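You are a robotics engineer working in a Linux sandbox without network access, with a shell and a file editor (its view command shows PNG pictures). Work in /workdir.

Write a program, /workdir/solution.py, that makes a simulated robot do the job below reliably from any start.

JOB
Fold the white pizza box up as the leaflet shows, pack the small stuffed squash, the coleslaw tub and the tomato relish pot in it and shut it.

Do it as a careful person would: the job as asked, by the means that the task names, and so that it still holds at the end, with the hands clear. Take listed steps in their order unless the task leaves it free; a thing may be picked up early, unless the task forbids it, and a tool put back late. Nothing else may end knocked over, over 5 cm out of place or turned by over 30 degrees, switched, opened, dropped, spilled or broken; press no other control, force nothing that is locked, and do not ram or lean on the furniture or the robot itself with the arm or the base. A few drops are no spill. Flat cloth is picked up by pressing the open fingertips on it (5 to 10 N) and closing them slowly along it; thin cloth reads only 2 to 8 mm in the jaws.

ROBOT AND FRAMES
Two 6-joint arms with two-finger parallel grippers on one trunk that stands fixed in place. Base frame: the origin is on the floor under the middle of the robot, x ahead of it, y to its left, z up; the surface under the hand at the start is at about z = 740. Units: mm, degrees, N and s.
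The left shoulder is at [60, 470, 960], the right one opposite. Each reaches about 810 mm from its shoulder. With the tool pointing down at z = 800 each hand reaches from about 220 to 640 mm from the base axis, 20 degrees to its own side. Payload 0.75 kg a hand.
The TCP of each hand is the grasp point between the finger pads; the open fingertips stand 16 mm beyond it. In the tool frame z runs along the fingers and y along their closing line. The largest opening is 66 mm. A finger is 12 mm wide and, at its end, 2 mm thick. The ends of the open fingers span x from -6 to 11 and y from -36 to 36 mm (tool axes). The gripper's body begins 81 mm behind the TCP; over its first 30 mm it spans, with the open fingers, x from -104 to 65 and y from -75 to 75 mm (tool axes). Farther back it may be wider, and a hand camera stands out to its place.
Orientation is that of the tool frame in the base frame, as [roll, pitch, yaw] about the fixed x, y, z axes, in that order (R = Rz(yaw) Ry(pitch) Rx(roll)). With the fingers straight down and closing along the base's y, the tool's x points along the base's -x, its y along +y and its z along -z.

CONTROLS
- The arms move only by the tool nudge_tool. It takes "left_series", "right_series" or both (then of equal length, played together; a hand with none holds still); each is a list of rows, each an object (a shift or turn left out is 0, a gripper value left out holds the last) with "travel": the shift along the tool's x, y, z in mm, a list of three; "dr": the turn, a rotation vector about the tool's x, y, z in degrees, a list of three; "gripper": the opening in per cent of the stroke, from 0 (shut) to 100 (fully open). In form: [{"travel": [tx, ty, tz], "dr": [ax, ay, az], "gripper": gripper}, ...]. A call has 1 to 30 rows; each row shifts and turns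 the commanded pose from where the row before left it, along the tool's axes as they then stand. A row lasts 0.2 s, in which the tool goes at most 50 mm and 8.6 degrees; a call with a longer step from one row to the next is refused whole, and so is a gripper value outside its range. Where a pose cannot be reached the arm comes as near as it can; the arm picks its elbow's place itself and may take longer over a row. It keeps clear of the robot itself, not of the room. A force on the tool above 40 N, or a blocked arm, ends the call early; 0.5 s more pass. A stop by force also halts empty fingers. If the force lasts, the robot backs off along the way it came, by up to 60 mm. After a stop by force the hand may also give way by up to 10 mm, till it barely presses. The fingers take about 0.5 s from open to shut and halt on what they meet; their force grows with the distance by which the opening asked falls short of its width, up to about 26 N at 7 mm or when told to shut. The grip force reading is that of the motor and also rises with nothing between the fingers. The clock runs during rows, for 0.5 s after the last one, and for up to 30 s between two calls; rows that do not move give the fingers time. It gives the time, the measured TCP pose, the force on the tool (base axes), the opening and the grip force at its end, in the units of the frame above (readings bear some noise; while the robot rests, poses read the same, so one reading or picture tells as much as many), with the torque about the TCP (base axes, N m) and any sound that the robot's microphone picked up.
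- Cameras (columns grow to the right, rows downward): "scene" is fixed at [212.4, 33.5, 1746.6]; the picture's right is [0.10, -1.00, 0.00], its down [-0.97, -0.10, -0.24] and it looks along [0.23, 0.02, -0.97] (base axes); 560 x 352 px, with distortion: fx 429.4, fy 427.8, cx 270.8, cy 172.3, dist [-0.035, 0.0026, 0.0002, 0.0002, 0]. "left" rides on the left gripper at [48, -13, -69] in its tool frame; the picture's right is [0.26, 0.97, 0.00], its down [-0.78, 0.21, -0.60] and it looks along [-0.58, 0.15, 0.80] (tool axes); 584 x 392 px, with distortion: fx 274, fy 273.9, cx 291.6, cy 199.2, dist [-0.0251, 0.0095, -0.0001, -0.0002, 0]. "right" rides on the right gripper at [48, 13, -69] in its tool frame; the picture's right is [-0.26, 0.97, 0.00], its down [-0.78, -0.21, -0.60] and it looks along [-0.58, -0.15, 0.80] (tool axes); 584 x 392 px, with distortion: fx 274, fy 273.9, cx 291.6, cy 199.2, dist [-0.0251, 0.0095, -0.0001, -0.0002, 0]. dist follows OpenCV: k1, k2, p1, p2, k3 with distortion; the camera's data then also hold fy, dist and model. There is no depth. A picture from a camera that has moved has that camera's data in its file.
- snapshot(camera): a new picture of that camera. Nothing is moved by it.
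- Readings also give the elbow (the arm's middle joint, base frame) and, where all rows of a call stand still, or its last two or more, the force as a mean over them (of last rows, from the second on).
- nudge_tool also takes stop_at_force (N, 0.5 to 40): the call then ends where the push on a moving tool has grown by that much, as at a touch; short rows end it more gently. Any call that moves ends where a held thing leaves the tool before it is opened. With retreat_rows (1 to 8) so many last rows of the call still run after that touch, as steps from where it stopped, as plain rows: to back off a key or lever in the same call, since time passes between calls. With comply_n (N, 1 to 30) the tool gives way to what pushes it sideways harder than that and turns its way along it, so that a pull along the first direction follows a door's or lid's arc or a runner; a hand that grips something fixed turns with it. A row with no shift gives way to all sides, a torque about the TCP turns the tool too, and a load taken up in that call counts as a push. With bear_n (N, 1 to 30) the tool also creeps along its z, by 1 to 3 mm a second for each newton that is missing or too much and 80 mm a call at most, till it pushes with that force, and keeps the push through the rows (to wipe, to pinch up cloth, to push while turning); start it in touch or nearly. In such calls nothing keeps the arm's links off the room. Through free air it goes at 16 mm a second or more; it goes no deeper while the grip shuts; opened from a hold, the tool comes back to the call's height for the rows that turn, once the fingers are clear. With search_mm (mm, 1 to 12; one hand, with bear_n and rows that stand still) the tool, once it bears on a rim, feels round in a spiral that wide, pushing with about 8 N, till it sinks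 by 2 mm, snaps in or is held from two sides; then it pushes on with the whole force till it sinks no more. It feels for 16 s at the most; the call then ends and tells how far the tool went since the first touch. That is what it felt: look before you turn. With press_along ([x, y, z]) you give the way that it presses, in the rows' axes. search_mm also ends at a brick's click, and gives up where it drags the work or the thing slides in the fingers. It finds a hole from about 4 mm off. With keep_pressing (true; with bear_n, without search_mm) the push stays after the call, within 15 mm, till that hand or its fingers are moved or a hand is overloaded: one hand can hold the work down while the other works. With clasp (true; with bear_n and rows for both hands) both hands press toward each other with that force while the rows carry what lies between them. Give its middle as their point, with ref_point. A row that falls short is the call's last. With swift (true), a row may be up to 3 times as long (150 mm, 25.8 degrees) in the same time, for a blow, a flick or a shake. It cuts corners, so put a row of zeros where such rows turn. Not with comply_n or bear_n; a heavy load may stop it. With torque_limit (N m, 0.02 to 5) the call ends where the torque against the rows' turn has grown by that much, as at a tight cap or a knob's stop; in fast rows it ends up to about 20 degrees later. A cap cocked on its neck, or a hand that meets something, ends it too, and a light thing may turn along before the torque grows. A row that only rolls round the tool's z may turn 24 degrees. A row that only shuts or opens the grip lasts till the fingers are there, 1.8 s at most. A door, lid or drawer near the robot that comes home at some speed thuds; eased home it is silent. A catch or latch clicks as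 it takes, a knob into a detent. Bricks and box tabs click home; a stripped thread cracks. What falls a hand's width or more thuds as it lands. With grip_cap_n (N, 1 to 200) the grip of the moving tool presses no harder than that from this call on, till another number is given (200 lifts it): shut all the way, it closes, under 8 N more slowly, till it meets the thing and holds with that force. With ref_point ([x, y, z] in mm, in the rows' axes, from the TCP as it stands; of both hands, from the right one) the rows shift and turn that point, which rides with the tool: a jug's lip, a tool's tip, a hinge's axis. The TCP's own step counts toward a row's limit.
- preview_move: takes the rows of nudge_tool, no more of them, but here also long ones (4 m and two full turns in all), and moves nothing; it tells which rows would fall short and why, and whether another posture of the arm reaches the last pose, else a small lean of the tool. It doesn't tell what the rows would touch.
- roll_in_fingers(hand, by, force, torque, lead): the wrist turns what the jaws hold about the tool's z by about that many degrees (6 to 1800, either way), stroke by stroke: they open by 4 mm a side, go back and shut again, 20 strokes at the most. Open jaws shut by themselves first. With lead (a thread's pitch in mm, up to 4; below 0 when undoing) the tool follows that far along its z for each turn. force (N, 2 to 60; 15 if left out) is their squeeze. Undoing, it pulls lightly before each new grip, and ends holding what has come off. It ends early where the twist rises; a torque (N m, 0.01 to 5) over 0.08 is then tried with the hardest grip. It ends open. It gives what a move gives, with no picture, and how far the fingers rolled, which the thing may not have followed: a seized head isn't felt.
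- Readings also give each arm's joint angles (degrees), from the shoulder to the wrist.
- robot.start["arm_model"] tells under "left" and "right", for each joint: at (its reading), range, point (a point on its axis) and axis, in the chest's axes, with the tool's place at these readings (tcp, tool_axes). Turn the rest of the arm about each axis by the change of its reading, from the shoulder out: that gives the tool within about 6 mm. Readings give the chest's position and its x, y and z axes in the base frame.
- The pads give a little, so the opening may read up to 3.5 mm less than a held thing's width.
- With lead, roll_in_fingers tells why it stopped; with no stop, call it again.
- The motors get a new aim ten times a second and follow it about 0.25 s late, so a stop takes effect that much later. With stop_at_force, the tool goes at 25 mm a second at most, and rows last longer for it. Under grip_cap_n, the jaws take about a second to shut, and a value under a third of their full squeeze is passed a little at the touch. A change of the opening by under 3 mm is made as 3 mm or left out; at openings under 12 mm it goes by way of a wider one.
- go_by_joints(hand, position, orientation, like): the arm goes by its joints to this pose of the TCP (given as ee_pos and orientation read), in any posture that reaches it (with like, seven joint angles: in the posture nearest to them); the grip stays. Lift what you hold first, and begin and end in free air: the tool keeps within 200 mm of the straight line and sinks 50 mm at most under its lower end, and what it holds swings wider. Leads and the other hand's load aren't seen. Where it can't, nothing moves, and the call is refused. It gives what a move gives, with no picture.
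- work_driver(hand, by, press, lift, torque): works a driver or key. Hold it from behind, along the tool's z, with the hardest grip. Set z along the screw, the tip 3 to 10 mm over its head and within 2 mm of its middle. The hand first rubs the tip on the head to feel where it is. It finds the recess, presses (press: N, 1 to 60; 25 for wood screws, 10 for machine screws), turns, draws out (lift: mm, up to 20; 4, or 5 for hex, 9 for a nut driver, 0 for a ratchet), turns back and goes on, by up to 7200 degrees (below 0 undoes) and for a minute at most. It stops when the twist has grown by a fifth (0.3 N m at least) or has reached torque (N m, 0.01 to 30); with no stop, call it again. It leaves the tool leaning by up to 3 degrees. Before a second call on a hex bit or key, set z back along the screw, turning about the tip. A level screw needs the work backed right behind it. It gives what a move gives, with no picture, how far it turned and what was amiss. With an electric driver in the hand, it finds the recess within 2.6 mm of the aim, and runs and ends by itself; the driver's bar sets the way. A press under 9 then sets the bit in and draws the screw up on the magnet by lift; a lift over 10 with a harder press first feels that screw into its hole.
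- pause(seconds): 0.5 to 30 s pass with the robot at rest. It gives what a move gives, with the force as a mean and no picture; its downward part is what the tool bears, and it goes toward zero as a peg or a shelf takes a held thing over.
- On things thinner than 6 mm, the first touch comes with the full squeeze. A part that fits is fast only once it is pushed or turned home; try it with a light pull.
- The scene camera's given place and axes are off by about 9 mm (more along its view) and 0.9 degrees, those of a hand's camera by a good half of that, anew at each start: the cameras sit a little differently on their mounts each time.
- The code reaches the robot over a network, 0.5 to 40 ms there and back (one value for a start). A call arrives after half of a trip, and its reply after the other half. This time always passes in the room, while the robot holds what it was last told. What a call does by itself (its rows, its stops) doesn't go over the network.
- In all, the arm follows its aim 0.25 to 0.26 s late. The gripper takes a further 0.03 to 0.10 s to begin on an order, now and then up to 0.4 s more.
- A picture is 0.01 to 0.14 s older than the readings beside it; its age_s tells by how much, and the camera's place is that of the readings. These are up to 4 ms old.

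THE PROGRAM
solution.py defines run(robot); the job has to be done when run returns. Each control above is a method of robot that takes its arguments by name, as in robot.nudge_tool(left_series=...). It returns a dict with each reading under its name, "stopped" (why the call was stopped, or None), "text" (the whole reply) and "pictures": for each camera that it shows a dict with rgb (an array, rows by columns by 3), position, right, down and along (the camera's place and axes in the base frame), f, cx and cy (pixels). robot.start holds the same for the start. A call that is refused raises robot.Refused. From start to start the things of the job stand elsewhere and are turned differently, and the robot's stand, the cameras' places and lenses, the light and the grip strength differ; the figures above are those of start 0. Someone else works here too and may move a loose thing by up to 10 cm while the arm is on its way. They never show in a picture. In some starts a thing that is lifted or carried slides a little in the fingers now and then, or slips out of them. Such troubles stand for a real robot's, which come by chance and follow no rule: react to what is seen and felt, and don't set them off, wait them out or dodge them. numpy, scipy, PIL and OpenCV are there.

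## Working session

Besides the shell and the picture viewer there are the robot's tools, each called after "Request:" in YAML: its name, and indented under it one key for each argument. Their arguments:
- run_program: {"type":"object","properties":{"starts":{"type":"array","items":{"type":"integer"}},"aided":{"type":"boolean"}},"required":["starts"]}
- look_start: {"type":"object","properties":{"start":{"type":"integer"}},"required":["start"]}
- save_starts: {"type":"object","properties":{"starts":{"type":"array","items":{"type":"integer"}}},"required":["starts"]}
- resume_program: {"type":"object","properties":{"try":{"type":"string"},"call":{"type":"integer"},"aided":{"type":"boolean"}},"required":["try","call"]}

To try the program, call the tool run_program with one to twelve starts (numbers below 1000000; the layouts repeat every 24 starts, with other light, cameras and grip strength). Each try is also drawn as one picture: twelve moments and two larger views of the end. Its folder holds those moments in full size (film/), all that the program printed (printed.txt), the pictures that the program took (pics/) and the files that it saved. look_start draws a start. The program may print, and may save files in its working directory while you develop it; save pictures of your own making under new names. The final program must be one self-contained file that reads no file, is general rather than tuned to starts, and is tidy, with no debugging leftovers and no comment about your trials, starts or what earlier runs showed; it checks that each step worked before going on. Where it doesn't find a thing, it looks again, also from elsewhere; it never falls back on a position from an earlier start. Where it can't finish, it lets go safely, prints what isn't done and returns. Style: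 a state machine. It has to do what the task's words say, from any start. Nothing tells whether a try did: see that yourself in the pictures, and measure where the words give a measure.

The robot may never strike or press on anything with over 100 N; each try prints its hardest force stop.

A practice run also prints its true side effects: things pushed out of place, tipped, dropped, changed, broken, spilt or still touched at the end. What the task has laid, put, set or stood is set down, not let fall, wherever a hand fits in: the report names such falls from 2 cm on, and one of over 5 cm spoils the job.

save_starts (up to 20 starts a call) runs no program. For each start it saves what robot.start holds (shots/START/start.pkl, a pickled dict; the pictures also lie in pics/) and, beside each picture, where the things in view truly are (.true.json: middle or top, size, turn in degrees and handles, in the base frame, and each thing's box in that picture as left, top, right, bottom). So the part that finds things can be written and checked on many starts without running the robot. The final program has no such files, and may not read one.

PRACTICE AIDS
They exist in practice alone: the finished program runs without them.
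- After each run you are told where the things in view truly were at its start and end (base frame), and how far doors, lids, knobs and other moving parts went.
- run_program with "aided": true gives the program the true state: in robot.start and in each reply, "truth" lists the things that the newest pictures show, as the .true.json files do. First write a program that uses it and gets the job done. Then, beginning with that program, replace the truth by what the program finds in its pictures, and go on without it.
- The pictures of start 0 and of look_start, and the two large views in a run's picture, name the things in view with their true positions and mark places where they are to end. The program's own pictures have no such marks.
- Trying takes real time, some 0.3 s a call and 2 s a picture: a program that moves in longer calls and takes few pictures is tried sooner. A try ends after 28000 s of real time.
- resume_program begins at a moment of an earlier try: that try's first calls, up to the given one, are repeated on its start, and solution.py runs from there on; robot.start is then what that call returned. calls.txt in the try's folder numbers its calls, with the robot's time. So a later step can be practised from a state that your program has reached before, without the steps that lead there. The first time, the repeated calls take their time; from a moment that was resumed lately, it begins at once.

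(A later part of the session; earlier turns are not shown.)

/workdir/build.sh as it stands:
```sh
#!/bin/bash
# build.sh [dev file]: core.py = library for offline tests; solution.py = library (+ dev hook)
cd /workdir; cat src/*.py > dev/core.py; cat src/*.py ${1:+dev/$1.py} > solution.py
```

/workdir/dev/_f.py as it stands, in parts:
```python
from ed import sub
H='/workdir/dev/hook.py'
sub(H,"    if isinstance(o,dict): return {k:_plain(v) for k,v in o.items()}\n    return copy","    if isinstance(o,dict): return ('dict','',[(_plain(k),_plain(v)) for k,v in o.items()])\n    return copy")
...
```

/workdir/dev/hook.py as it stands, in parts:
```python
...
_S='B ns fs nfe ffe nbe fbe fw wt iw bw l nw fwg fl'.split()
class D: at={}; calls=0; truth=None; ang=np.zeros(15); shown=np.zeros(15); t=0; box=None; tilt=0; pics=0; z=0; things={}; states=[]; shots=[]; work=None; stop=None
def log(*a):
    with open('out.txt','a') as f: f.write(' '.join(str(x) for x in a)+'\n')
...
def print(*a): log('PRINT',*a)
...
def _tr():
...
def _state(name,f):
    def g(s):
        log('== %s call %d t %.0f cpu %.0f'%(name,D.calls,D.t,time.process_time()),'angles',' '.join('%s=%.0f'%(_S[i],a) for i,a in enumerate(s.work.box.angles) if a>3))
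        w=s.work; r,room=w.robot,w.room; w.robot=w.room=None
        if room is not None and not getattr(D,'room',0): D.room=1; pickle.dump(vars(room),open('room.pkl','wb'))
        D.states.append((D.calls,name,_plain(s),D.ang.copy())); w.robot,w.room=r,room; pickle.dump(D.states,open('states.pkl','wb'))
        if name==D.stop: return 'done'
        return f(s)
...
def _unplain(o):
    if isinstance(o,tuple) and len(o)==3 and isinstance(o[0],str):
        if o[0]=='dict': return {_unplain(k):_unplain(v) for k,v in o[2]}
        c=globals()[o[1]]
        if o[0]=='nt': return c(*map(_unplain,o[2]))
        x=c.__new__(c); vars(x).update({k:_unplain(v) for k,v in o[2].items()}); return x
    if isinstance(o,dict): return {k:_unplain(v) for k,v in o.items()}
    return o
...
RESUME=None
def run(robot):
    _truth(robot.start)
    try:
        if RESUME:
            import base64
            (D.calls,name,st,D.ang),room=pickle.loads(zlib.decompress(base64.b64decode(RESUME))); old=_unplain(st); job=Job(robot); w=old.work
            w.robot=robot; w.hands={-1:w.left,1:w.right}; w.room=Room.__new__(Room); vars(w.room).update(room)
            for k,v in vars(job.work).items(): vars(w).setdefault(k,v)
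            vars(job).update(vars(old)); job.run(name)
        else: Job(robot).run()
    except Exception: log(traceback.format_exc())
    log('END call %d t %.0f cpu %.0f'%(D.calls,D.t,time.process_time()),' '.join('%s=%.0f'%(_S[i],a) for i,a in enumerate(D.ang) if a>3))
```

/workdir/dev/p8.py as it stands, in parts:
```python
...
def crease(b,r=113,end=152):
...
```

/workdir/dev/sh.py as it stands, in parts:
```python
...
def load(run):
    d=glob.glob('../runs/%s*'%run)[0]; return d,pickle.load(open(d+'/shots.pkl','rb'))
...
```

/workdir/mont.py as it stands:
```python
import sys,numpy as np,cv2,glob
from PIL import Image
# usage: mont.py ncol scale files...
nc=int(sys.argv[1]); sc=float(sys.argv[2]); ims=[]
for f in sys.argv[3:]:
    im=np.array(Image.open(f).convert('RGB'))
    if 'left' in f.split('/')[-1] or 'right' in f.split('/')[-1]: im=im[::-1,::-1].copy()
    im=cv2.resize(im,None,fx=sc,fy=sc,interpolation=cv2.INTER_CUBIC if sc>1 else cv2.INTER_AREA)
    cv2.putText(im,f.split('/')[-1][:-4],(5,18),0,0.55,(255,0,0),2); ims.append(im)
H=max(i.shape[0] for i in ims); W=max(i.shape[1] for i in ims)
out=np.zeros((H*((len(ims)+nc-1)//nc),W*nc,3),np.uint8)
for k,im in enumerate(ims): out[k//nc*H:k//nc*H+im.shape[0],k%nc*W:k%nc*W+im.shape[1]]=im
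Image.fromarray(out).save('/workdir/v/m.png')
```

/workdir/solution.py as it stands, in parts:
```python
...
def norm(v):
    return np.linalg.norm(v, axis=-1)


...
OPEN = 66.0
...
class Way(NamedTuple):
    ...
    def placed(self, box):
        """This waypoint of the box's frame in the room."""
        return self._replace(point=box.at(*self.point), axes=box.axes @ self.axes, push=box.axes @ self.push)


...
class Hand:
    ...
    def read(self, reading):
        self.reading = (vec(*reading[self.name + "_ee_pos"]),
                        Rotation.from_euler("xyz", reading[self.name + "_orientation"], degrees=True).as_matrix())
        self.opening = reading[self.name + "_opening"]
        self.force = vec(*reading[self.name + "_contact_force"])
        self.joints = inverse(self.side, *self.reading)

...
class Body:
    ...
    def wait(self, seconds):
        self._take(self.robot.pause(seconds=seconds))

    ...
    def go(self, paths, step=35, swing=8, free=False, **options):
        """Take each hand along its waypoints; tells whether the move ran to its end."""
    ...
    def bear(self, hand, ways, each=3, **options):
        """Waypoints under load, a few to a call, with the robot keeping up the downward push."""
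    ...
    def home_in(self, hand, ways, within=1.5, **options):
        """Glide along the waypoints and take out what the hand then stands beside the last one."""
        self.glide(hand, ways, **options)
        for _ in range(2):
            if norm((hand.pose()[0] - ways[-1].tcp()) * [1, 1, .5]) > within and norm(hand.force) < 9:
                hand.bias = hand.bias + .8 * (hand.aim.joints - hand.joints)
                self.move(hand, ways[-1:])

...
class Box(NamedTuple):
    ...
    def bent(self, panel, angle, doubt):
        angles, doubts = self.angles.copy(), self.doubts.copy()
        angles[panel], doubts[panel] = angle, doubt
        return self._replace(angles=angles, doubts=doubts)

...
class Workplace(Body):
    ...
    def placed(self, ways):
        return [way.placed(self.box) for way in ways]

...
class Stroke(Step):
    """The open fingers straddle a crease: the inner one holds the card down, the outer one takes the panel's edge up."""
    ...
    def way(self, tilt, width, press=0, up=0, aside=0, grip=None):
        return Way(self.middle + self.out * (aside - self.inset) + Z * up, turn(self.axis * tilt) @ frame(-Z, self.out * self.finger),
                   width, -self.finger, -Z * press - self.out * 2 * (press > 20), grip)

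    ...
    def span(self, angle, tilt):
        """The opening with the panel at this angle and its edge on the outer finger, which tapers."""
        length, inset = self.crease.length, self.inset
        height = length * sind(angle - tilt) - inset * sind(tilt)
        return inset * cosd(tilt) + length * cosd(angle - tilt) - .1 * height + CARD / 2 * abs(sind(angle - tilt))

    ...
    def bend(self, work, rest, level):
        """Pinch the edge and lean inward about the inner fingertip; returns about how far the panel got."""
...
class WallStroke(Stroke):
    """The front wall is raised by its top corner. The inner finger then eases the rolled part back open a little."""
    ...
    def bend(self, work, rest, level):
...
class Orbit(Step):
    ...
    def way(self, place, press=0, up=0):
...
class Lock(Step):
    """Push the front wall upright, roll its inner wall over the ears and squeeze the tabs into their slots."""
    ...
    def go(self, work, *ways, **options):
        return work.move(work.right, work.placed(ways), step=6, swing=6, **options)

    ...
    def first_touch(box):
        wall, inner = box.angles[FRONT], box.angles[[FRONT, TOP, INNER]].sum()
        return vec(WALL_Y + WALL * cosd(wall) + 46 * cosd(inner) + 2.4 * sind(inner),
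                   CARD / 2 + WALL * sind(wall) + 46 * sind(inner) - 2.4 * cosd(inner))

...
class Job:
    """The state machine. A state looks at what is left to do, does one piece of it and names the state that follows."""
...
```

```bash
cd /workdir; grep -n "^== lock_front" runs/090_start*/out.txt | awk -F: '{print $1,$3}' | cut -c1-170 | awk '!s[$1]++'; for s in 0 12 14 22 18 1 7 9; do echo start $s; grep -m6 -E "push_up|free_ears" runs/090_start$s/out.txt | sed -n 2,3p | cut -c1-200; done
```

```text
runs/090_start0/out.txt == lock_front call 316 t 475 cpu 32 angles ns=82 fs=76 nfe=87 ffe=76 nbe=68 fbe=68 fw=44 wt=62
runs/090_start1/out.txt == lock_front call 310 t 464 cpu 33 angles ns=84 fs=75 nfe=53 ffe=71 nbe=70 fbe=67 fw=41 wt=61
runs/090_start12/out.txt == lock_front call 292 t 436 cpu 34 angles ns=79 fs=78 nfe=86 ffe=76 nbe=69 fbe=67 fw=45 wt=63
runs/090_start14/out.txt == lock_front call 308 t 452 cpu 31 angles ns=85 fs=76 nfe=74 ffe=75 nbe=66 fbe=69 fw=45 wt=62
runs/090_start18/out.txt == lock_front call 284 t 436 cpu 31 angles ns=80 fs=75 nfe=71 ffe=75 nbe=68 fbe=67 fw=44 wt=62
runs/090_start22/out.txt == lock_front call 360 t 534 cpu 39 angles ns=85 fs=75 nfe=73 ffe=71 nbe=70 fbe=60 fw=44 wt=62
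runs/090_start7/out.txt == lock_front call 321 t 476 cpu 36 angles ns=81 fs=75 nfe=74 ffe=72 nbe=68 fbe=67 fw=42 wt=60
runs/090_start9/out.txt == lock_front call 326 t 487 cpu 33 angles ns=85 fs=75 nfe=72 ffe=71 nbe=66 fbe=66 fw=41 wt=63
start 0
   320 home_in:401<push_up r e [0.6 1.2 -1.7] tip [-12.4 127.5 80.5] F [1.0 0.6 0.8] op 66.0/0 box 400,-210 12
   321 home_in:401<push_up r e [-0.4 -0.0 -3.8] tip [-13.5 126.3 78.6] F [1.3 1.3 1.3] op 66.0/0 box 400,-210 12
start 12
   296 home_in:401<push_up r e [1.0 -0.7 -0.9] tip [-10.2 124.7 81.9] F [-0.4 0.6 0.8] op 65.5/0 box 433,-296 -2
   297 push_up:1630<carry_out r e [-0.3 -0.5 -2.6] tip [-11.2 80.1 65.4] F [4.2 5.3 0.7] op 65.5/0 nfe=84 ffe=84 fw=54 wt=93 iw=2 box 433,-315 -2
start 14
   312 push_up:1630<carry_out r e [-0.8 -0.9 -0.4] tip [-10.1 85.0 67.6] F [2.8 5.3 -0.3] op 65.9/0 nfe=77 ffe=77 fw=48 wt=93 iw=2 box 369,-273 3
   313 push_up:1632<carry_out r e [-0.7 -6.7 -0.5] tip [-10.4 55.1 52.0] F [3.1 4.1 11.7] op 66.0/0 ns=89 fs=89 nfe=105 ffe=104 fw=72 wt=97 iw=8 box 369,-273 3
start 22
   364 push_up:1630<carry_out r e [0.3 -1.7 -1.2] tip [6.5 86.7 66.9] F [2.6 5.3 1.5] op 66.1/0 fs=75 nfe=80 ffe=80 fw=50 wt=92 iw=2 box 365,-284 -15
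   365 push_up:1632<carry_out r e [0.2 -3.3 -1.2] tip [6.3 62.0 51.3] F [1.0 6.1 12.6] op 66.1/0 ns=89 fs=89 nfe=105 ffe=106 fw=72 wt=97 iw=9 box 365,-285 -15
start 18
   288 home_in:401<push_up r e [0.4 -2.3 -2.0] tip [-9.5 123.7 81.0] F [-1.1 -1.0 1.7] op 65.5/0 box 429,-303 8
   289 home_in:401<push_up r e [-0.5 -0.4 -2.1] tip [-10.2 125.5 80.9] F [-1.1 -1.3 1.1] op 65.5/0 box 429,-303 8
start 1
   314 home_in:401<push_up r e [0.5 -0.8 -2.1] tip [-11.0 127.4 78.7] F [0.5 0.8 1.5] op 65.8/0 box 439,-302 -1
   315 push_up:1630<carry_out r e [-2.6 1.3 -2.6] tip [-14.4 84.9 65.2] F [0.4 1.3 0.2] op 65.8/0 ns=76 nfe=79 ffe=79 fw=48 wt=92 iw=2 box 439,-327 -1
start 7
   325 home_in:401<push_up r e [0.2 -2.7 -4.0] tip [-6.8 121.1 77.6] F [-2.3 -3.7 0.7] op 66.0/0 box 336,-237 9
   326 home_in:401<push_up r e [-0.1 1.2 -1.6] tip [-7.1 125.0 79.8] F [-1.8 -2.1 0.2] op 66.0/0 box 336,-237 9
start 9
   330 home_in:401<push_up r e [0.3 -0.8 -4.8] tip [-8.1 128.5 76.2] F [2.7 2.1 0.1] op 65.9/0 box 411,-260 4
   331 home_in:401<push_up r e [-1.2 -1.9 -4.6] tip [-9.7 127.4 76.7] F [-1.3 -1.2 -0.9] op 65.9/0 box 411,-260 4
```

```bash
cd /workdir; for s in 0 12 14 22 18 1 7; do echo start $s; awk '/^== lock_front/{c++} c==1' runs/090_start$s/out.txt | grep -E "push_up:16|free_ears|roll_over:1653|seat|withdraw|heard" | sed 's/<carry_out//' | cut -c1-175 | head -9; done
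```

```text
start 0
   322 push_up:1630 r e [-2.3 3.4 -4.3] tip [-14.8 84.3 63.7] F [3.5 5.1 2.6] op 66.0/0 nfe=83 ffe=84 fw=52 wt=94 iw=2 box 405,-228 13
   323 push_up:1632 r e [-1.8 0.7 -2.5] tip [-14.6 58.5 49.9] F [2.8 4.3 17.4] op 66.0/0 ns=90 fs=90 nfe=112 ffe=110 fw=77 wt=96 iw=8 box 405,-229 13
   324 free_ears:1639 r e [-0.7 -4.1 -0.5] tip [-13.8 57.1 49.6] F [-1.9 1.7 9.0] op 43.1/5 box 406,-233 13
   325 free_ears:1641 r e [1.7 -5.7 0.0] tip [-14.7 56.7 49.7] F [-4.6 -1.3 21.3] op 35.4/0 nfe=109 ffe=107 box 408,-232 12
   326 free_ears:1644 r e [0.8 -6.7 -0.4] tip [-14.5 87.1 50.2] F [-4.5 6.2 25.8] op 36.8/3 nfe=96 ffe=94 fw=82 wt=100 iw=-3 box 408,-236 12
   327 free_ears:1645 r e [1.1 -7.8 -0.1] tip [-13.8 87.6 50.4] F [-4.3 5.4 25.1] op 32.0/1 box 409,-242 12
   328 free_ears:1646 r e [1.7 -8.6 0.4] tip [-13.1 87.0 50.9] F [0.1 2.1 17.6] op 32.9/3 nfe=94 ffe=91 wt=94 iw=11 box 409,-242 12
   329 roll_over:1653 r e [-2.2 -15.1 -17.4] tip [-17.8 45.0 25.4] F [-2.6 -0.6 4.0] op 47.3/10 nfe=90 ffe=90 fw=87 wt=91 iw=33 box 410,-249 12
   336 seat:1667 r e [0.4 -2.6 -1.1] tip [-19.1 90.6 19.3] F [1.9 0.7 2.2] op 22.0/26 box 418,-270 11
start 12
   297 push_up:1630 r e [-0.3 -0.5 -2.6] tip [-11.2 80.1 65.4] F [4.2 5.3 0.7] op 65.5/0 nfe=84 ffe=84 fw=54 wt=93 iw=2 box 433,-315 -2
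   298 push_up:1632 r e [-0.0 -6.5 -4.6] tip [-10.9 50.0 47.8] F [4.7 4.3 10.3] op 65.5/0 ns=92 fs=92 nfe=113 ffe=110 fw=82 wt=95 iw=7 box 433,-315 -2
   299 free_ears:1639 r e [-1.6 -5.0 -0.7] tip [-11.1 49.1 47.7] F [0.1 1.1 3.1] op 46.0/4 ffe=89 box 431,-322 -2
   300 free_ears:1641 r e [0.1 -4.5 2.5] tip [-10.6 52.2 50.1] F [-4.9 -3.8 19.8] op 38.2/0 nfe=89 wt=98 iw=4 box 432,-321 -2 z742 t1
   301 free_ears:1644 r e [-0.2 -3.9 0.0] tip [-10.3 84.3 50.9] F [-4.0 6.5 22.4] op 39.8/2 fw=87 iw=-1 box 432,-321 -2
   302 free_ears:1645 r e [0.2 -5.3 0.1] tip [-10.0 83.4 50.9] F [-3.5 4.5 20.2] op 35.1/0 box 432,-326 -2
   303 free_ears:1646 r e [0.8 -6.5 0.0] tip [-9.7 83.1 50.7] F [0.9 3.7 10.8] op 35.5/1 iw=3 box 432,-327 -2
   304 roll_over:1653 r e [-2.0 -12.9 -10.9] tip [-11.5 42.7 31.4] F [-2.3 -0.9 3.3] op 48.0/0 iw=19 box 430,-335 -2
   311 seat:1667 r e [1.0 -0.4 -0.3] tip [-11.1 89.9 20.1] F [3.2 1.4 -0.9] op 22.6/23 iw=63 box 433,-346 -2 z744 t1
start 14
   312 push_up:1630 r e [-0.8 -0.9 -0.4] tip [-10.1 85.0 67.6] F [2.8 5.3 -0.3] op 65.9/0 nfe=77 ffe=77 fw=48 wt=93 iw=2 box 369,-273 3
   313 push_up:1632 r e [-0.7 -6.7 -0.5] tip [-10.4 55.1 52.0] F [3.1 4.1 11.7] op 66.0/0 ns=89 fs=89 nfe=105 ffe=104 fw=72 wt=97 iw=8 box 369,-273 3
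   314 free_ears:1639 r e [-0.6 -0.3 -0.8] tip [-9.9 55.7 52.0] F [-0.4 2.0 4.5] op 48.4/3 nfe=103 ffe=102 box 369,-278 3
   315 free_ears:1641 r e [0.8 -3.4 -1.7] tip [-9.7 59.1 50.3] F [-3.3 -2.9 18.9] op 41.1/1 nfe=95 ffe=99 fw=74 wt=94 iw=12 box 370,-280 3
   316 free_ears:1644 r e [-0.1 -2.2 -1.4] tip [-10.0 98.3 49.4] F [-2.7 6.2 23.6] op 41.7/2 nfe=90 ffe=89 wt=100 iw=1 box 369,-283 2
   317 free_ears:1645 r e [0.1 -2.8 -0.1] tip [-10.0 93.5 50.5] F [-3.9 4.1 23.7] op 37.6/0 fw=80 wt=98 box 369,-283 2
   318 free_ears:1646 r e [0.2 -6.4 0.4] tip [-9.7 90.1 50.8] F [-1.7 -0.3 15.6] op 38.4/3 fw=84 wt=94 iw=12 box 369,-283 2
   319 roll_over:1653 r e [0.8 -9.5 -9.2] tip [-10.4 49.6 32.8] F [-1.1 -1.2 5.5] op 50.1/0 fw=86 wt=87 iw=36 box 370,-290 2
   326 seat:1667 r e [1.3 -1.0 -0.5] tip [-11.5 88.7 20.0] F [2.5 2.3 -1.0] op 23.1/24 iw=64 bw=2 box 372,-290 2 z744 t2
start 22
   364 push_up:1630 r e [0.3 -1.7 -1.2] tip [6.5 86.7 66.9] F [2.6 5.3 1.5] op 66.1/0 fs=75 nfe=80 ffe=80 fw=50 wt=92 iw=2 box 365,-284 -15
   365 push_up:1632 r e [0.2 -3.3 -1.2] tip [6.3 62.0 51.3] F [1.0 6.1 12.6] op 66.1/0 ns=89 fs=89 nfe=105 ffe=106 fw=72 wt=97 iw=9 box 365,-285 -15
   366 free_ears:1639 r e [0.2 -4.3 -0.6] tip [5.9 61.2 51.3] F [-1.0 2.8 6.0] op 45.1/3 nfe=102 ffe=102 box 364,-291 -15
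   367 free_ears:1641 r e [1.6 -5.8 -1.0] tip [5.5 63.1 50.4] F [-2.0 -0.6 15.9] op 38.1/0 nfe=99 ffe=99 wt=95 iw=11 box 364,-292 -16
   368 free_ears:1644 r e [0.8 -6.6 -0.6] tip [4.5 98.3 49.5] F [-2.7 5.4 23.0] op 38.6/1 nfe=92 ffe=92 fw=76 wt=101 iw=-1 box 362,-298 -16
   369 free_ears:1645 r e [1.2 -6.0 -0.4] tip [5.6 98.2 49.7] F [-1.8 4.2 21.9] op 33.9/1 box 362,-302 -15
   370 free_ears:1646 r e [1.6 -8.6 1.7] tip [6.1 95.3 51.5] F [-3.0 -1.2 16.4] op 33.6/0 nfe=90 ffe=89 fw=78 wt=90 iw=19 box 362,-302 -15
   371 roll_over:1653 r e [2.0 -11.5 -14.0] tip [5.9 55.0 29.7] F [-1.5 -2.6 3.5] op 45.9/0 fw=85 wt=83 iw=46 box 361,-307 -15
   378 seat:1667 r e [1.1 0.5 2.3] tip [2.6 91.0 22.7] F [2.3 2.4 0.0] op 21.3/32 iw=64 bw=2 box 361,-313 -16 z744 t2
start 18
   290 push_up:1630 r e [-2.0 3.0 -1.4] tip [-11.5 85.1 66.3] F [3.2 4.0 0.2] op 65.5/0 nfe=78 ffe=78 fw=48 wt=92 iw=2 box 432,-324 8
   291 push_up:1632 r e [-1.8 -2.2 -1.2] tip [-11.5 55.9 51.0] F [3.3 3.8 12.0] op 65.5/1 ns=90 fs=90 nfe=106 ffe=107 fw=74 wt=96 iw=8 box 432,-324 8
   292 free_ears:1639 r e [-1.3 -6.0 -0.7] tip [-11.3 55.7 50.6] F [1.0 1.6 5.5] op 44.9/3 nfe=104 ffe=105 box 433,-332 8
   293 free_ears:1641 r e [-0.1 -7.6 -0.9] tip [-11.2 56.5 50.0] F [-3.3 -0.8 16.7] op 38.2/0 nfe=98 ffe=99 wt=94 iw=12 box 434,-332 8
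   294 free_ears:1644 r e [-1.1 -6.9 -0.6] tip [-11.3 91.4 49.8] F [-4.3 7.0 22.2] op 39.0/2 nfe=90 ffe=90 fw=76 wt=101 iw=-2 box 433,-338 7
   295 free_ears:1645 r e [-0.2 -9.0 -0.3] tip [-10.7 91.0 50.1] F [-4.1 5.9 22.1] op 34.3/1 box 434,-344 7
   296 free_ears:1646 r e [-0.1 -10.1 0.9] tip [-10.5 89.4 51.2] F [-2.5 0.3 15.2] op 33.9/0 fw=79 wt=89 iw=20 box 434,-344 7
   297 roll_over:1653 r e [0.9 -7.8 -7.5] tip [-11.1 53.4 35.0] F [-0.9 -0.5 7.7] op 45.6/0 fw=83 wt=76 iw=49 box 436,-349 7
   304 seat:1667 r e [4.9 -4.7 -2.6] tip [-11.0 89.0 17.8] F [1.7 1.2 0.3] op 22.2/28 wt=96 iw=64 box 440,-356 6 z742 t1
start 1
   315 push_up:1630 r e [-2.6 1.3 -2.6] tip [-14.4 84.9 65.2] F [0.4 1.3 0.2] op 65.8/0 ns=76 nfe=79 ffe=79 fw=48 wt=92 iw=2 box 439,-327 -1
   316 push_up:1632 r e [-2.1 0.3 0.4] tip [-14.1 59.8 52.6] F [1.7 4.6 16.2] op 66.0/0 ns=89 fs=89 nfe=101 ffe=104 fw=68 wt=98 iw=8 box 439,-327 -1
   317 free_ears:1639 r e [-2.3 -0.6 -0.8] tip [-14.3 59.1 52.1] F [1.3 5.2 11.6] op 44.4/3 fw=70 wt=96 iw=10 box 439,-329 -1
   318 free_ears:1641 r e [-0.5 -5.1 -1.4] tip [-14.1 58.6 51.2] F [-5.2 -0.7 21.7] op 37.7/0 nfe=99 wt=94 iw=14 box 440,-331 -1
   319 free_ears:1644 r e [-0.3 -6.4 -2.7] tip [-13.1 94.8 49.0] F [-4.5 5.9 25.3] op 38.4/2 nfe=90 ffe=93 wt=104 iw=-3 box 440,-338 -1
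   320 free_ears:1645 r e [1.1 -11.7 -6.8] tip [-12.3 105.0 44.6] F [-3.2 4.4 21.5] op 33.8/1 ns=90 fs=90 nfe=88 ffe=88 fw=58 wt=109 box 440,-358 -1 z743 t1
   321 free_ears:1646 r e [1.1 -12.3 6.3] tip [-12.0 104.1 57.8] F [-8.8 -3.0 34.4] op 33.4/0 wt=100 iw=10 box 440,-358 -1
   322 roll_over:1653 r e [0.0 0.0 0.0] tip [-12.7 71.8 54.1] F [0.3 -1.2 6.9] op 49.4/0 wt=102 iw=8 box 441,-358 -1
   329 seat:1667 r e [3.3 0.8 2.1] tip [-12.2 102.0 21.5] F [1.7 1.7 5.1] op 0.0/26 nfe=90 ffe=90 fw=1 wt=145 box 444,-361 0
start 7
   327 push_up:1630 r e [0.3 7.5 0.5] tip [-6.3 79.5 68.1] F [2.6 4.5 0.8] op 66.0/0 nfe=78 ffe=78 fw=48 wt=92 iw=2 box 339,-253 9
   328 push_up:1632 r e [1.5 6.2 0.9] tip [-6.0 54.4 53.0] F [-1.3 3.5 17.3] op 66.0/0 ns=88 fs=89 nfe=105 ffe=102 fw=67 wt=98 iw=9 box 340,-253 9
   329 free_ears:1639 r e [1.9 -2.8 -1.0] tip [-5.6 53.9 52.7] F [0.2 3.2 10.1] op 48.3/4 box 342,-259 10
   330 free_ears:1641 r e [3.6 -5.2 -1.4] tip [-5.0 57.6 51.5] F [-6.8 -2.3 23.4] op 41.8/0 fw=70 wt=95 iw=12 box 343,-261 10
   331 free_ears:1644 r e [3.3 -8.7 -5.6] tip [-5.1 101.4 46.2] F [-3.3 5.8 21.4] op 42.5/2 nfe=88 ffe=88 fw=66 wt=101 iw=3 box 344,-274 9
   332 free_ears:1645 r e [4.6 -13.1 -9.7] tip [-5.0 110.1 41.8] F [-0.9 4.8 16.0] op 38.4/2 ns=90 fs=90 fw=56 wt=106 box 348,-291 9 z742 t1
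   333 free_ears:1646 r e [0.0 0.0 0.0] tip [-6.9 110.8 56.8] F [-2.7 -1.3 2.3] op 37.4/0 box 349,-291 9
   334 roll_over:1653 r e [5.6 -2.8 2.4] tip [-4.8 73.2 52.7] F [-5.2 -3.0 12.2] op 50.0/1 box 349,-294 9
   341 seat:1667 r e [-0.3 2.6 0.2] tip [-4.5 132.4 19.7] F [0.5 0.6 -1.2] op 0.0/26 nfe=72 ffe=68 fw=18 wt=97 iw=2 box 351,-316 11
```

```bash
cd /workdir; cat > res.py <<'EOF'
# res.py RUN_startK:CALL ... [stop=state] [x=devfile]: solution.py that resumes the states saved at those calls
import sys,pickle,zlib,base64,subprocess,glob
opt=dict(a.split('=') for a in sys.argv[1:] if '=' in a); out=[]
for a in sys.argv[1:]:
    if '=' in a: continue
    r,c=a.split(':'); d='runs/'+r; S=[s for s in pickle.load(open(d+'/states.pkl','rb')) if s[0]==int(c)]
    out.append((S[-1],pickle.load(open(d+'/room.pkl','rb')))); print(d,S[-1][:2])
subprocess.run(['./build.sh','hook'])
open('solution.py','a').write('RESUME=%r\n'%base64.b64encode(zlib.compress(pickle.dumps(out)))+('D.stop=%r\n'%opt['stop'] if 'stop' in opt else '')+(open('dev/%s.py'%opt['x']).read() if 'x' in opt else ''))
EOF
python3 - <<'EOF'
s=open('/workdir/dev/hook.py').read()
s=s.replace("""(D.calls,name,st,D.ang),room=pickle.loads(zlib.decompress(base64.b64decode(RESUME))); old""","""(D.calls,name,st,D.ang),room=min(pickle.loads(zlib.decompress(base64.b64decode(RESUME))),key=lambda r:norm(_unplain(r[0][2]).work.right.reading[0]-robot.start['right_ee_pos'])); old""")
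s=s.replace("        if name==D.stop: return 'done'","        if name==D.stop or D.calls>D.limit: return 'done'").replace("work=None; stop=None","work=None; stop=None; limit=1500")
open('/workdir/dev/hook.py','w').write(s)
EOF
cat > dev/x1.py <<'EOF'
def _bend(self, work, rest, level):
    reached, hand = Stroke.bend(self, work, rest, level), work.right
    if reached > self.crease.goal - 10:
        work.wait(20); log('   held',_tr())
        ways = [self.way(tilt, self.span(reached + 2 * (tilt < 20), tilt), self.PRESS) for tilt in (40, 33, 26, 19, 12, 6, 3)]
        if work.bear(hand, work.placed(ways[:4]), each=2, grip_cap_n=10) and work.bear(hand, work.placed(ways[4:]), each=2, grip_cap_n=14):
            work.wait(8); log('   held',_tr())
        work.box = work.box.bent(TOP, 60, 5)
    return reached
WallStroke.bend=_bend
def _push(self, work):
    y, z = self.first_touch(work.box)
    work.home_in(work.right, work.placed([self.way(y + 12, z -2, -20, OPEN)]))
    self.go(work, self.way(y, z-4, -20, OPEN), self.way(y-28, z-8, -20, OPEN, 1, 1), grip_cap_n=200)
    self.go(work, self.way(y-50, 67, -20, OPEN, 2, 1))
    self.go(work, self.way(y-70, 61, -17, OPEN, 3, 2))
    self.go(work, self.way(y-85, 56, -15, OPEN, 4, 3))
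    self.go(work, self.way(y-95, 53, -12, OPEN, 6, 3))
    self.go(work, self.way(y-98, 51, -12, OPEN, 14, 5))
Lock.push_up=_push
_lf=Job.lock_front
def _lock(s):
    D.nl=getattr(D,'nl',0)+1
    return 'done' if D.nl>1 else _lf(s)
Job.lock_front=_lock
EOF
python3 res.py 090_start9:308 x=x1
```

```text
runs/090_start9 (308, 'raise_front')
```

Request:
resume_program:
  try: "runs/090_start9"
  call: 308
  aided: true

```text
start 9: the program ran to its end; ended at 558 s after 49 calls; force stops 0; side effects: none; picture: runs/091_start9/film.png
truly, at the start (base frame, mm): white pizza box middle [440.0, -197.0, 741.0], turned 166.0 degrees; small stuffed squash middle [475.0, 66.0, 768.0], turned -94.0 degrees; white pizza box inside top [439.0, -198.0, 743.0], turned 166.0 degrees; coleslaw tub middle [355.0, 74.0, 769.0], turned -94.0 degrees; tomato relish pot middle [279.0, 79.0, 765.0], turned -94.0 degrees; white pizza box right back ear middle [291.0, -273.0, 741.0], turned to 0.0 degrees (shut 90.0, open 0.0); white pizza box right side middle [317.0, -166.0, 741.0], turned to 0.0 degrees (shut 90.0, open 0.0); white pizza box back wall middle [413.0, -305.0, 741.0], turned to -0.0 degrees (shut 90.0, open 0.0); cherry cheese board middle [400.0, 71.0, 745.0], turned -94.0 degrees; white pizza box right lid wing middle [273.0, -382.0, 741.0], turned to 0.0 degrees (shut 90.0, open 0.0); white pizza box lid middle [387.0, -407.0, 741.0], turned to 0.0 degrees (shut 90.0, open 0.0); white pizza box right front ear middle [345.0, -57.0, 741.0], turned to -0.0 degrees (shut 90.0, open 0.0); white pizza box front wall middle [467.0, -89.0, 741.0], turned to -0.0 degrees (shut 90.0, open 0.0); white pizza box left back ear middle [535.0, -335.0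, 741.0], turned to 0.0 degrees (shut 90.0, open 0.0); white pizza box left side middle [562.0, -227.0, 741.0], turned to 0.0 degrees (shut 90.0, open 0.0); white pizza box wall top middle [474.0, -62.0, 741.0], turned to -0.0 degrees (shut 90.0, open 0.0)
truly, at the end (base frame, mm): white pizza box middle [420.0, -339.0, 741.0], turned -176.0 degrees; small stuffed squash middle [475.0, 66.0, 768.0], turned -94.0 degrees; white pizza box inside top [420.0, -340.0, 743.0], turned -176.0 degrees; coleslaw tub middle [355.0, 74.0, 769.0], turned -94.0 degrees; tomato relish pot middle [279.0, 79.0, 765.0], turned -94.0 degrees; white pizza box wall top middle [414.0, -255.0, 791.0], turned to 82.4 degrees (shut 90.0, open 0.0); white pizza box inner wall middle [414.0, -259.0, 767.0], turned to 96.7 degrees (shut 90.0, open 0.0); white pizza box front wall middle [414.0, -252.0, 766.0], turned to 89.5 degrees (shut 90.0, open 0.0); white pizza box right front ear middle [342.0, -260.0, 766.0], turned to 89.6 degrees (shut 90.0, open 0.0); white pizza box right side middle [319.0, -346.0, 766.0], turned to 90.1 degrees (shut 90.0, open 0.0); white pizza box left side middle [521.0, -331.0, 766.0], turned to 90.2 degrees (shut 90.0, open 0.0); white pizza box right back ear middle [351.0, -438.0, 766.0], turned to 66.4 degrees (shut 90.0, open 0.0); white pizza box left back ear middle [503.0, -427.0, 766.0], turned to 66.9 degrees (shut 90.0, open 0.0); white pizza box back wall middle [428.0, -450.0, 741.0], turned to -0.0 degrees (shut 90.0, open 0.0); pizza box leaflet middle [688.0, -350.0, 873.0], turned -94.0 degrees; white pizza box lid middle [436.0, -555.0, 741.0], turned to 0.0 degrees (shut 90.0, open 0.0)
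truly, parts that move: white pizza box right back ear turns from 90 (shut) to 0 (open) degrees: 0 at the start, -28.1 to 119.3 on the way, 66.4 at the end; white pizza box right side turns from 90 (shut) to 0 (open) degrees: 0 at the start, 0 to 148.2 on the way, 90.1 at the end; white pizza box back wall turns from 90 (shut) to 0 (open) degrees: -0 at the start, -0.9 to 2.6 on the way, -0 at the end; white pizza box right lid wing turns from 90 (shut) to 0 (open) degrees: 0 at the start, 0 to 0.2 on the way, 0.2 at the end; white pizza box lid turns from 90 (shut) to 0 (open) degrees: 0 at the start, -0.2 to 0 on the way, 0 at the end; white pizza box right front ear turns from 90 (shut) to 0 (open) degrees: -0 at the start, -27.8 to 127.1 on the way, 89.6 at the end; white pizza box front wall turns from 90 (shut) to 0 (open) degrees: -0 at the start, -0.2 to 90.5 on the way, 89.5 at the end; white pizza box left back ear turns from 90 (shut) to 0 (open) degrees: 0 at the start, -29.3 to 120.2 on the way, 66.9 at the end
```

```bash
cd /workdir; cat last.sh; d=$(ls -d runs/* | tail -1); sed 's/<carry_out//' $d/out.txt | cut -c1-190
```

```text
#!/bin/bash
# show out.txt of last run and montage of its pictures
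cd /workdir; d=$(ls -d runs/* | tail -1); echo $d; cat $d/out.txt; python3 mont.py ${1:-3} ${2:-0.8} $(ls $d/pics/*.png | grep -v '/000_')
== raise_front call 308 t 0 cpu 1 angles ns=85 fs=73 nfe=72 ffe=69 nbe=66 fbe=66 fw=30 wt=77
 STEP WallStroke {'crease': 'fw', 'finger': 1, 'middle': array([15.0, 86.6, 2.8])} margin 55 at [407.0 -250.6] 4 cpu 0.0
   309 travel:419<approach r e [-0.4 1.4 -1.8] tip [12.6 80.4 102.0] F [-3.9 -3.3 0.8] op 65.6/0 ns=76 fs=73 nfe=72 ffe=69 nbe=67 fbe=67 fw=28 wt=78 box 409,-251 4
  LOOK 1 right 70 0.92 blur 1.1 moved [0.5 0.6] -0.2 err [-1.5 1.2] -0.1 rise 0.5 [0.1 0.1] ns 85(76)~5.0 nfe 72(72)~5.0 iw -0(1)~2.3 0.4s
   311 home_in:397<land r e [0.2 0.8 2.3] tip [13.8 68.6 10.9] F [2.9 1.8 -0.6] op 65.6/0 box 409,-251 4
   312 touch:1277<land r e [-1.3 -0.9 0.6] tip [12.3 66.9 3.5] F [1.4 1.6 18.3] op 65.1/0 box 409,-251 4
  LOOK 2 right 14 0.74 blur 1.4 moved [-0.0 0.7] -0.0 err [-1.5 1.9] -0.1 rise 0.1 [-0.1 -0.1] ns 85(76)~5.0 nfe 72(72)~5.0 0.3s
   314 land:1448 r e [-1.5 -0.6 -0.2] tip [12.4 66.7 2.7] F [5.8 7.0 25.2] op 64.8/0 box 409,-251 4
   315 bend:1475<_bend r e [-1.8 -1.0 0.1] tip [12.1 66.6 3.1] F [8.8 9.6 19.7] op 62.1/8 box 409,-251 4
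   316 bend:1476<_bend r e [-3.3 -2.0 -0.1] tip [13.0 67.9 3.0] F [2.6 3.1 20.3] op 57.5/8 nfe=74 ffe=72 fw=48 box 408,-254 5
   317 bend:1476<_bend r e [-3.4 -2.1 0.0] tip [12.8 67.7 3.2] F [0.3 3.4 19.8] op 52.4/6 nfe=82 ffe=84 fw=66 wt=75 box 408,-254 5
   318 bend:1476<_bend r e [-3.2 -1.9 0.3] tip [12.9 68.0 3.6] F [-1.8 0.3 24.9] op 45.9/2 nfe=101 ffe=103 fw=85 wt=65 box 408,-254 5
   held fs=75 nfe=102 fw=86 box 408,-254 5
   320 _bend:2365 r e [-4.0 0.1 0.7] tip [11.7 69.8 3.6] F [-0.6 3.4 14.5] op 47.0/1 ns=77 nfe=87 ffe=88 fw=77 box 408,-254 5
   321 _bend:2365 r e [-3.8 0.3 -0.1] tip [11.9 70.2 2.8] F [-2.2 2.1 21.1] op 35.4/0 fs=77 nfe=93 ffe=94 fw=82 wt=63 box 408,-254 5
   322 _bend:2365 r e [-3.7 0.5 -0.2] tip [12.2 70.2 2.6] F [-1.6 1.9 22.9] op 25.1/0 ns=79 nfe=90 ffe=90 wt=54 iw=-2 box 408,-254 5
   323 _bend:2365 r e [-3.7 0.9 0.1] tip [12.4 71.4 2.8] F [-2.1 2.7 22.2] op 22.7/3 nfe=88 ffe=88 wt=50 box 408,-255 5
   held box 408,-255 5
   325 straighten:1505 r e [-4.0 -4.4 -0.3] tip [12.5 71.1 2.9] F [-5.8 -4.2 23.0] op 65.9/1 nfe=78 ffe=77 fw=49 wt=64 box 408,-260 5
   326 withdraw:1262 r e [2.7 -0.1 -2.3] tip [13.4 67.2 120.9] F [0.0 0.5 -3.3] op 65.6/0 box 412,-255 4
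  LOOK 3 right 75 0.92 blur 1.4 moved [2.4 -5.8] -0.3 err [-1.9 0.3] -0.4 rise 0.2 [-0.2 0.1] ns 85(79)~5.0 fs 77(78)~0.6 nfe 72(77)~5.0 ffe 77(77)~1.0 fw 49(48)~0.6 wt 62(64)~3.0 iw 0(-1)~3
== raise_front call 327 t 506 cpu 3 angles ns=85 fs=77 nfe=72 ffe=77 nbe=66 fbe=66 fw=49 wt=62
== lock_front call 327 t 506 cpu 3 angles ns=85 fs=77 nfe=72 ffe=77 nbe=66 fbe=66 fw=49 wt=62
 STEP Lock {'x': -10, 'finger': 1} margin 54 at [410.1 -254.8] 4 cpu 0.0
   328 travel:419<approach r e [-4.0 0.7 -1.6] tip [-14.7 127.9 115.5] F [-1.7 -3.4 1.1] op 65.6/0 box 412,-255 4
  LOOK 4 right 53 0.83 blur 1.9 moved [2.2 0.4] 0.1 err [0.3 0.7] -0.3 rise -0.6 [-0.1 -0.1] ns 79(79)~1.4 nfe 72(77)~5.0 wt 62(64)~2.2 iw -0(-1)~2.6 0.7s
   330 home_in:397<_push r e [0.1 -3.3 1.7] tip [-9.0 114.8 81.9] F [0.3 0.6 1.0] op 65.6/0 box 412,-255 4
   331 home_in:401<_push r e [-1.1 -2.9 -5.3] tip [-10.6 115.2 75.1] F [-3.5 -4.7 1.3] op 65.6/0 box 412,-255 4
   332 home_in:401<_push r e [0.4 -0.7 -3.0] tip [-8.9 117.4 77.2] F [-3.3 -3.3 -1.3] op 65.6/0 box 412,-255 4
   333 _push:2373 r e [0.8 2.8 -2.1] tip [-9.5 94.0 71.9] F [5.1 5.3 -0.5] op 65.6/0 wt=82 iw=1 box 414,-268 4
   334 _push:2374 r e [1.1 4.0 -0.1] tip [-9.5 83.3 66.6] F [4.2 4.3 -1.2] op 65.6/0 ffe=79 fw=52 wt=91 box 415,-278 4
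   335 _push:2375 r e [2.2 1.6 0.9] tip [-9.4 62.9 61.7] F [4.2 4.6 1.5] op 65.6/0 fs=80 nfe=101 ffe=102 fw=70 box 416,-280 4
   336 _push:2376 r e [3.1 -0.6 0.8] tip [-9.5 52.0 56.8] F [4.1 4.6 1.2] op 65.3/0 ns=84 fs=84 nfe=113 ffe=114 fw=79 box 417,-286 4
   337 _push:2377 r e [3.1 -1.9 -1.3] tip [-9.2 45.5 51.7] F [3.0 3.9 2.1] op 65.6/0 ns=88 fs=88 fw=83 wt=93 iw=3 box 417,-291 4
   338 _push:2378 r e [2.2 -6.4 -3.1] tip [-9.9 45.1 48.0] F [2.2 3.4 6.0] op 65.3/0 ns=90 fs=90 nfe=101 ffe=99 fw=81 wt=96 iw=6 box 417,-298 4
   339 free_ears:1639 r e [0.3 -6.9 -2.8] tip [-10.0 44.4 46.7] F [2.0 2.1 1.7] op 51.6/4 nfe=89 ffe=89 iw=9 box 416,-310 4
   340 free_ears:1641 r e [0.5 -9.4 -0.3] tip [-10.9 51.8 47.9] F [-3.7 -2.8 12.0] op 44.3/0 box 417,-314 4 z742 t1
   341 free_ears:1644 r e [0.5 -6.5 0.8] tip [-9.5 87.0 48.5] F [-3.4 7.0 20.1] op 45.1/3 fw=90 wt=81 iw=2 box 417,-314 4
   342 free_ears:1645 r e [0.8 -6.1 1.0] tip [-9.1 87.4 48.5] F [-2.7 6.1 21.1] op 41.3/1 box 417,-318 4
   343 free_ears:1646 r e [0.9 -6.3 0.9] tip [-9.3 87.2 48.3] F [0.3 2.1 9.4] op 41.6/2 wt=96 box 417,-318 4
   344 roll_over:1653 r e [-0.4 -13.7 -8.2] tip [-10.3 42.1 31.1] F [-2.5 -1.0 5.5] op 53.5/0 wt=99 iw=15 box 416,-328 4
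   345 roll_over:1660 r e [-3.2 -1.5 -7.2] tip [-11.4 41.4 24.6] F [3.5 4.3 4.7] op 47.2/5 iw=22 box 415,-331 4
   346 roll_over:1660 r e [-3.0 -1.2 -4.3] tip [-10.9 48.0 21.8] F [-0.3 3.4 8.5] op 41.3/2 iw=30 box 415,-333 4
  STOP stopped in row 2 (right hand): the held thing left the tool; the commanded pose is now the measured one
   347 roll_over:1660 r e [0.0 0.0 0.0] tip [-11.7 54.5 16.8] F [-0.4 0.9 3.2] op 34.6/2 iw=43 box 417,-337 3
   348 roll_over:1660 r e [-4.0 -4.1 -6.1] tip [-11.2 61.5 10.9] F [3.2 0.8 7.1] op 28.4/4 iw=54 box 415,-339 4
  STOP stopped in row 1 (right hand): the held thing left the tool; the commanded pose is now the measured one
   349 roll_over:1660 r e [0.0 0.0 0.0] tip [-11.4 61.6 9.1] F [-1.1 -0.8 1.9] op 27.8/1 iw=56 box 415,-338 4
   350 roll_over:1660 r e [-3.1 -7.1 -2.7] tip [-11.4 63.8 8.8] F [-5.1 -5.5 12.3] op 25.4/28 iw=59 box 416,-337 4
   351 seat:1667 r e [-1.3 -1.8 -1.7] tip [-11.6 89.0 18.7] F [-0.9 -0.8 -1.3] op 23.2/28 fw=89 wt=95 iw=65 bw=3 box 418,-333 4 z745 t3
   352 seat:1667 r e [-0.2 0.5 0.2] tip [-12.3 88.0 20.1] F [2.8 1.4 0.8] op 12.4/29 fw=90 wt=70 iw=104 box 420,-335 4 z744 t2
   353 seat:1667 r e [-0.1 -0.3 -0.1] tip [-11.5 88.5 19.7] F [4.6 2.4 -1.2] op 8.4/29 wt=72 iw=108 box 421,-338 5 z744 t2
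   354 seat:1670 r e [0.6 -0.2 1.3] tip [-11.3 89.4 14.2] F [-5.3 -2.8 7.0] op 8.4/29 bw=0 box 420,-339 4
   heard: click, click
   355 carry_out:1609<step r e [-1.6 -0.4 -3.2] tip [-13.5 92.7 10.9] F [2.9 2.3 -0.8] op 29.7/0 wt=82 iw=97 box 420,-339 4
   356 withdraw:1262 r e [-0.5 -0.9 -0.8] tip [-12.4 92.3 109.2] F [4.4 1.3 -2.3] op 65.6/0 box 420,-339 4
  LOOK 5 right 62 0.86 blur 1.3 moved [-0.2 1.1] 0.0 err [-2.4 1.8] -0.2 rise 2.3 [0.1 0.4] 0.1s
END call 357 t 558 cpu 4 ns=90 fs=90 nfe=90 ffe=90 nbe=66 fbe=67 fw=90 wt=82 iw=97
```

```bash
cd /workdir
for s in 0 12 14 22 18; do echo start $s; awk '/^== raise_lid/{c++} c==1' runs/090_start$s/out.txt | grep -E "STEP|lift|PRINT|==" | sed 's/<carry_out//' | cut -c1-200 | head -12; done
```

```text
start 0
== raise_lid call 477 t 739 cpu 42 angles ns=89 fs=89 nfe=89 ffe=89 nbe=101 fbe=97 fw=90 wt=79 iw=92 nw=47 fwg=44 fl=104
 STEP RaiseLid {'wing': -1, 'finger': 1} margin 43 at [446.8 -71.0] -9 cpu 0.0
   497 home_in:397<lift r e [2.7 2.8 0.9] tip [-91.0 -204.9 11.3] F [0.9 -0.4 1.8] op 52.0/0 box 447,-71 -9
   498 home_in:401<lift r e [-0.9 -1.9 -3.0] tip [-94.7 -209.9 7.4] F [1.1 1.3 1.4] op 52.0/0 box 447,-71 -9
   499 home_in:401<lift r e [-1.0 -2.4 -3.3] tip [-94.7 -210.5 7.1] F [0.3 0.0 -0.9] op 52.0/0 box 447,-71 -9
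   500 lift:1738 r e [-1.5 1.6 1.0] tip [-99.1 -206.3 11.4] F [-3.9 -2.2 1.6] op 3.1/12 nw=84 box 447,-71 -9
   501 lift:1741 r e [-1.7 -2.4 -2.9] tip [-98.2 -136.5 112.3] F [-1.7 -2.5 -8.4] op 2.4/16 bw=58 nw=87 box 446,-71 -9
   503 lift:1745 r e [-2.0 2.4 1.8] tip [-98.6 -181.7 76.5] F [1.0 4.9 -1.5] op 2.4/17 bw=29 l=5 box 446,-71 -9
   504 lift:1746 r e [-0.6 -0.6 1.2] tip [-93.9 -184.9 76.3] F [2.6 4.3 -0.8] op 50.2/0 bw=23 l=-0 nw=50 box 446,-71 -9
   505 withdraw:1262<lift r e [-0.9 -3.3 0.1] tip [-94.4 -211.1 162.0] F [2.6 3.1 -0.3] op 66.0/0 box 446,-71 -9
start 12
== raise_lid call 461 t 708 cpu 45 angles ns=89 fs=90 nfe=89 ffe=89 nbe=100 fbe=98 fw=91 wt=80 iw=94 nw=45 fwg=49 fl=104
 STEP RaiseLid {'wing': -1, 'finger': 1} margin 49 at [426.8 -75.5] 10 cpu 2.0
   489 home_in:397<lift r e [6.8 1.8 -3.2] tip [-82.7 -209.5 7.3] F [-0.3 0.7 1.7] op 51.9/0 box 428,-76 9
   490 home_in:401<lift r e [-4.0 -1.4 -6.2] tip [-93.7 -212.8 3.8] F [4.7 0.8 -2.4] op 51.9/0 box 428,-76 9
   491 home_in:401<lift r e [-3.2 -1.3 -1.4] tip [-92.9 -212.9 8.7] F [2.6 1.8 -2.3] op 51.9/0 box 428,-76 9
   492 lift:1738 r e [0.2 2.5 7.6] tip [-97.8 -208.0 18.0] F [-0.1 0.0 0.6] op 3.5/22 nw=83 box 429,-75 10
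   493 lift:1741 r e [-8.6 -1.0 6.5] tip [-97.8 -137.8 121.5] F [0.5 -0.3 -11.6] op 2.7/15 bw=55 nw=84 box 426,-79 8 z745 t2
   495 lift:1745 r e [-8.3 5.5 8.4] tip [-96.5 -181.4 83.2] F [1.0 6.0 -3.9] op 2.3/14 fs=90 bw=31 l=2 nw=87 box 426,-79 8
   496 lift:1746 r e [-2.9 -2.4 9.3] tip [-87.9 -189.5 84.4] F [3.3 2.4 -1.4] op 49.5/0 bw=20 l=-1 nw=47 box 426,-79 8
   497 withdraw:1262<lift r e [-9.5 -2.7 8.7] tip [-92.9 -213.4 170.6] F [2.7 2.4 -0.6] op 65.5/0 box 425,-79 8
start 14
== raise_lid call 485 t 726 cpu 40 angles ns=89 fs=88 nfe=89 ffe=89 nbe=101 fbe=98 fw=90 wt=83 iw=94 nw=47 fwg=47 fl=104
 STEP RaiseLid {'wing': 1, 'finger': 1} margin 48 at [374.8 -100.7] -5 cpu 0.8
   513 home_in:397<lift r e [-2.7 1.9 -6.1] tip [87.1 -206.6 5.0] F [1.1 0.2 1.0] op 52.1/0 box 376,-101 -5
   514 home_in:401<lift r e [-4.5 1.1 -8.0] tip [85.6 -207.4 2.7] F [3.7 2.1 -1.0] op 52.1/0 box 376,-101 -5
   515 home_in:401<lift r e [-0.8 -3.0 -3.8] tip [89.3 -211.4 6.7] F [3.9 1.6 -2.4] op 52.1/0 box 376,-101 -5
   516 lift:1738 r e [7.7 -4.4 11.1] tip [104.0 -211.0 21.3] F [4.7 2.1 -0.2] op 7.5/3 fwg=73 box 376,-101 -6
PRINT raise lid: the lid's wing is not between the fingers
start 22
== raise_lid call 549 t 824 cpu 48 angles ns=90 fs=87 nfe=89 ffe=89 nbe=98 fbe=100 fw=90 wt=80 iw=94 nw=45 fwg=46 fl=104
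 STEP RaiseLid {'wing': 1, 'finger': 1} margin 30 at [298.9 -174.4] 5 cpu 1.3
   578 home_in:397<lift r e [3.1 3.1 -0.6] tip [93.0 -202.2 9.9] F [1.3 0.3 1.8] op 52.1/0 box 302,-176 4
   579 home_in:401<lift r e [-3.6 -0.4 -4.5] tip [86.1 -206.1 6.2] F [1.8 -0.6 -0.5] op 52.1/0 box 302,-176 4
   580 home_in:401<lift r e [-4.1 -0.2 -5.1] tip [85.7 -206.1 5.6] F [3.5 0.5 -1.8] op 52.1/0 box 302,-176 4
   581 lift:1738 r e [4.6 1.1 7.2] tip [98.8 -203.0 17.4] F [4.8 -0.1 -1.0] op 10.6/1 fwg=75 box 302,-176 3
PRINT raise lid: the lid's wing is not between the fingers
start 18
== raise_lid call 434 t 682 cpu 38 angles ns=91 fs=90 nfe=89 ffe=89 nbe=99 fbe=98 fw=90 wt=82 iw=96 nw=47 fwg=50 fl=104
 STEP RaiseLid {'wing': 1, 'finger': 1} margin 42 at [391.4 -149.1] -14 cpu 1.8
   468 home_in:397<lift r e [3.4 4.6 -0.5] tip [95.1 -206.8 10.0] F [0.5 -0.3 1.1] op 51.9/0 box 392,-152 -14
   469 home_in:401<lift r e [-5.3 -1.6 -8.4] tip [86.1 -212.8 2.4] F [2.8 1.0 -2.0] op 51.9/0 box 392,-152 -14
   470 home_in:401<lift r e [-6.4 -2.8 -7.0] tip [85.0 -214.0 4.0] F [0.3 1.5 -2.3] op 51.9/0 box 392,-152 -14
   471 lift:1738 r e [6.0 -0.3 7.6] tip [96.2 -211.2 17.8] F [5.8 2.0 -0.3] op 14.4/1 fwg=70 box 392,-152 -14
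PRINT raise lid: the lid's wing is not between the fingers
```

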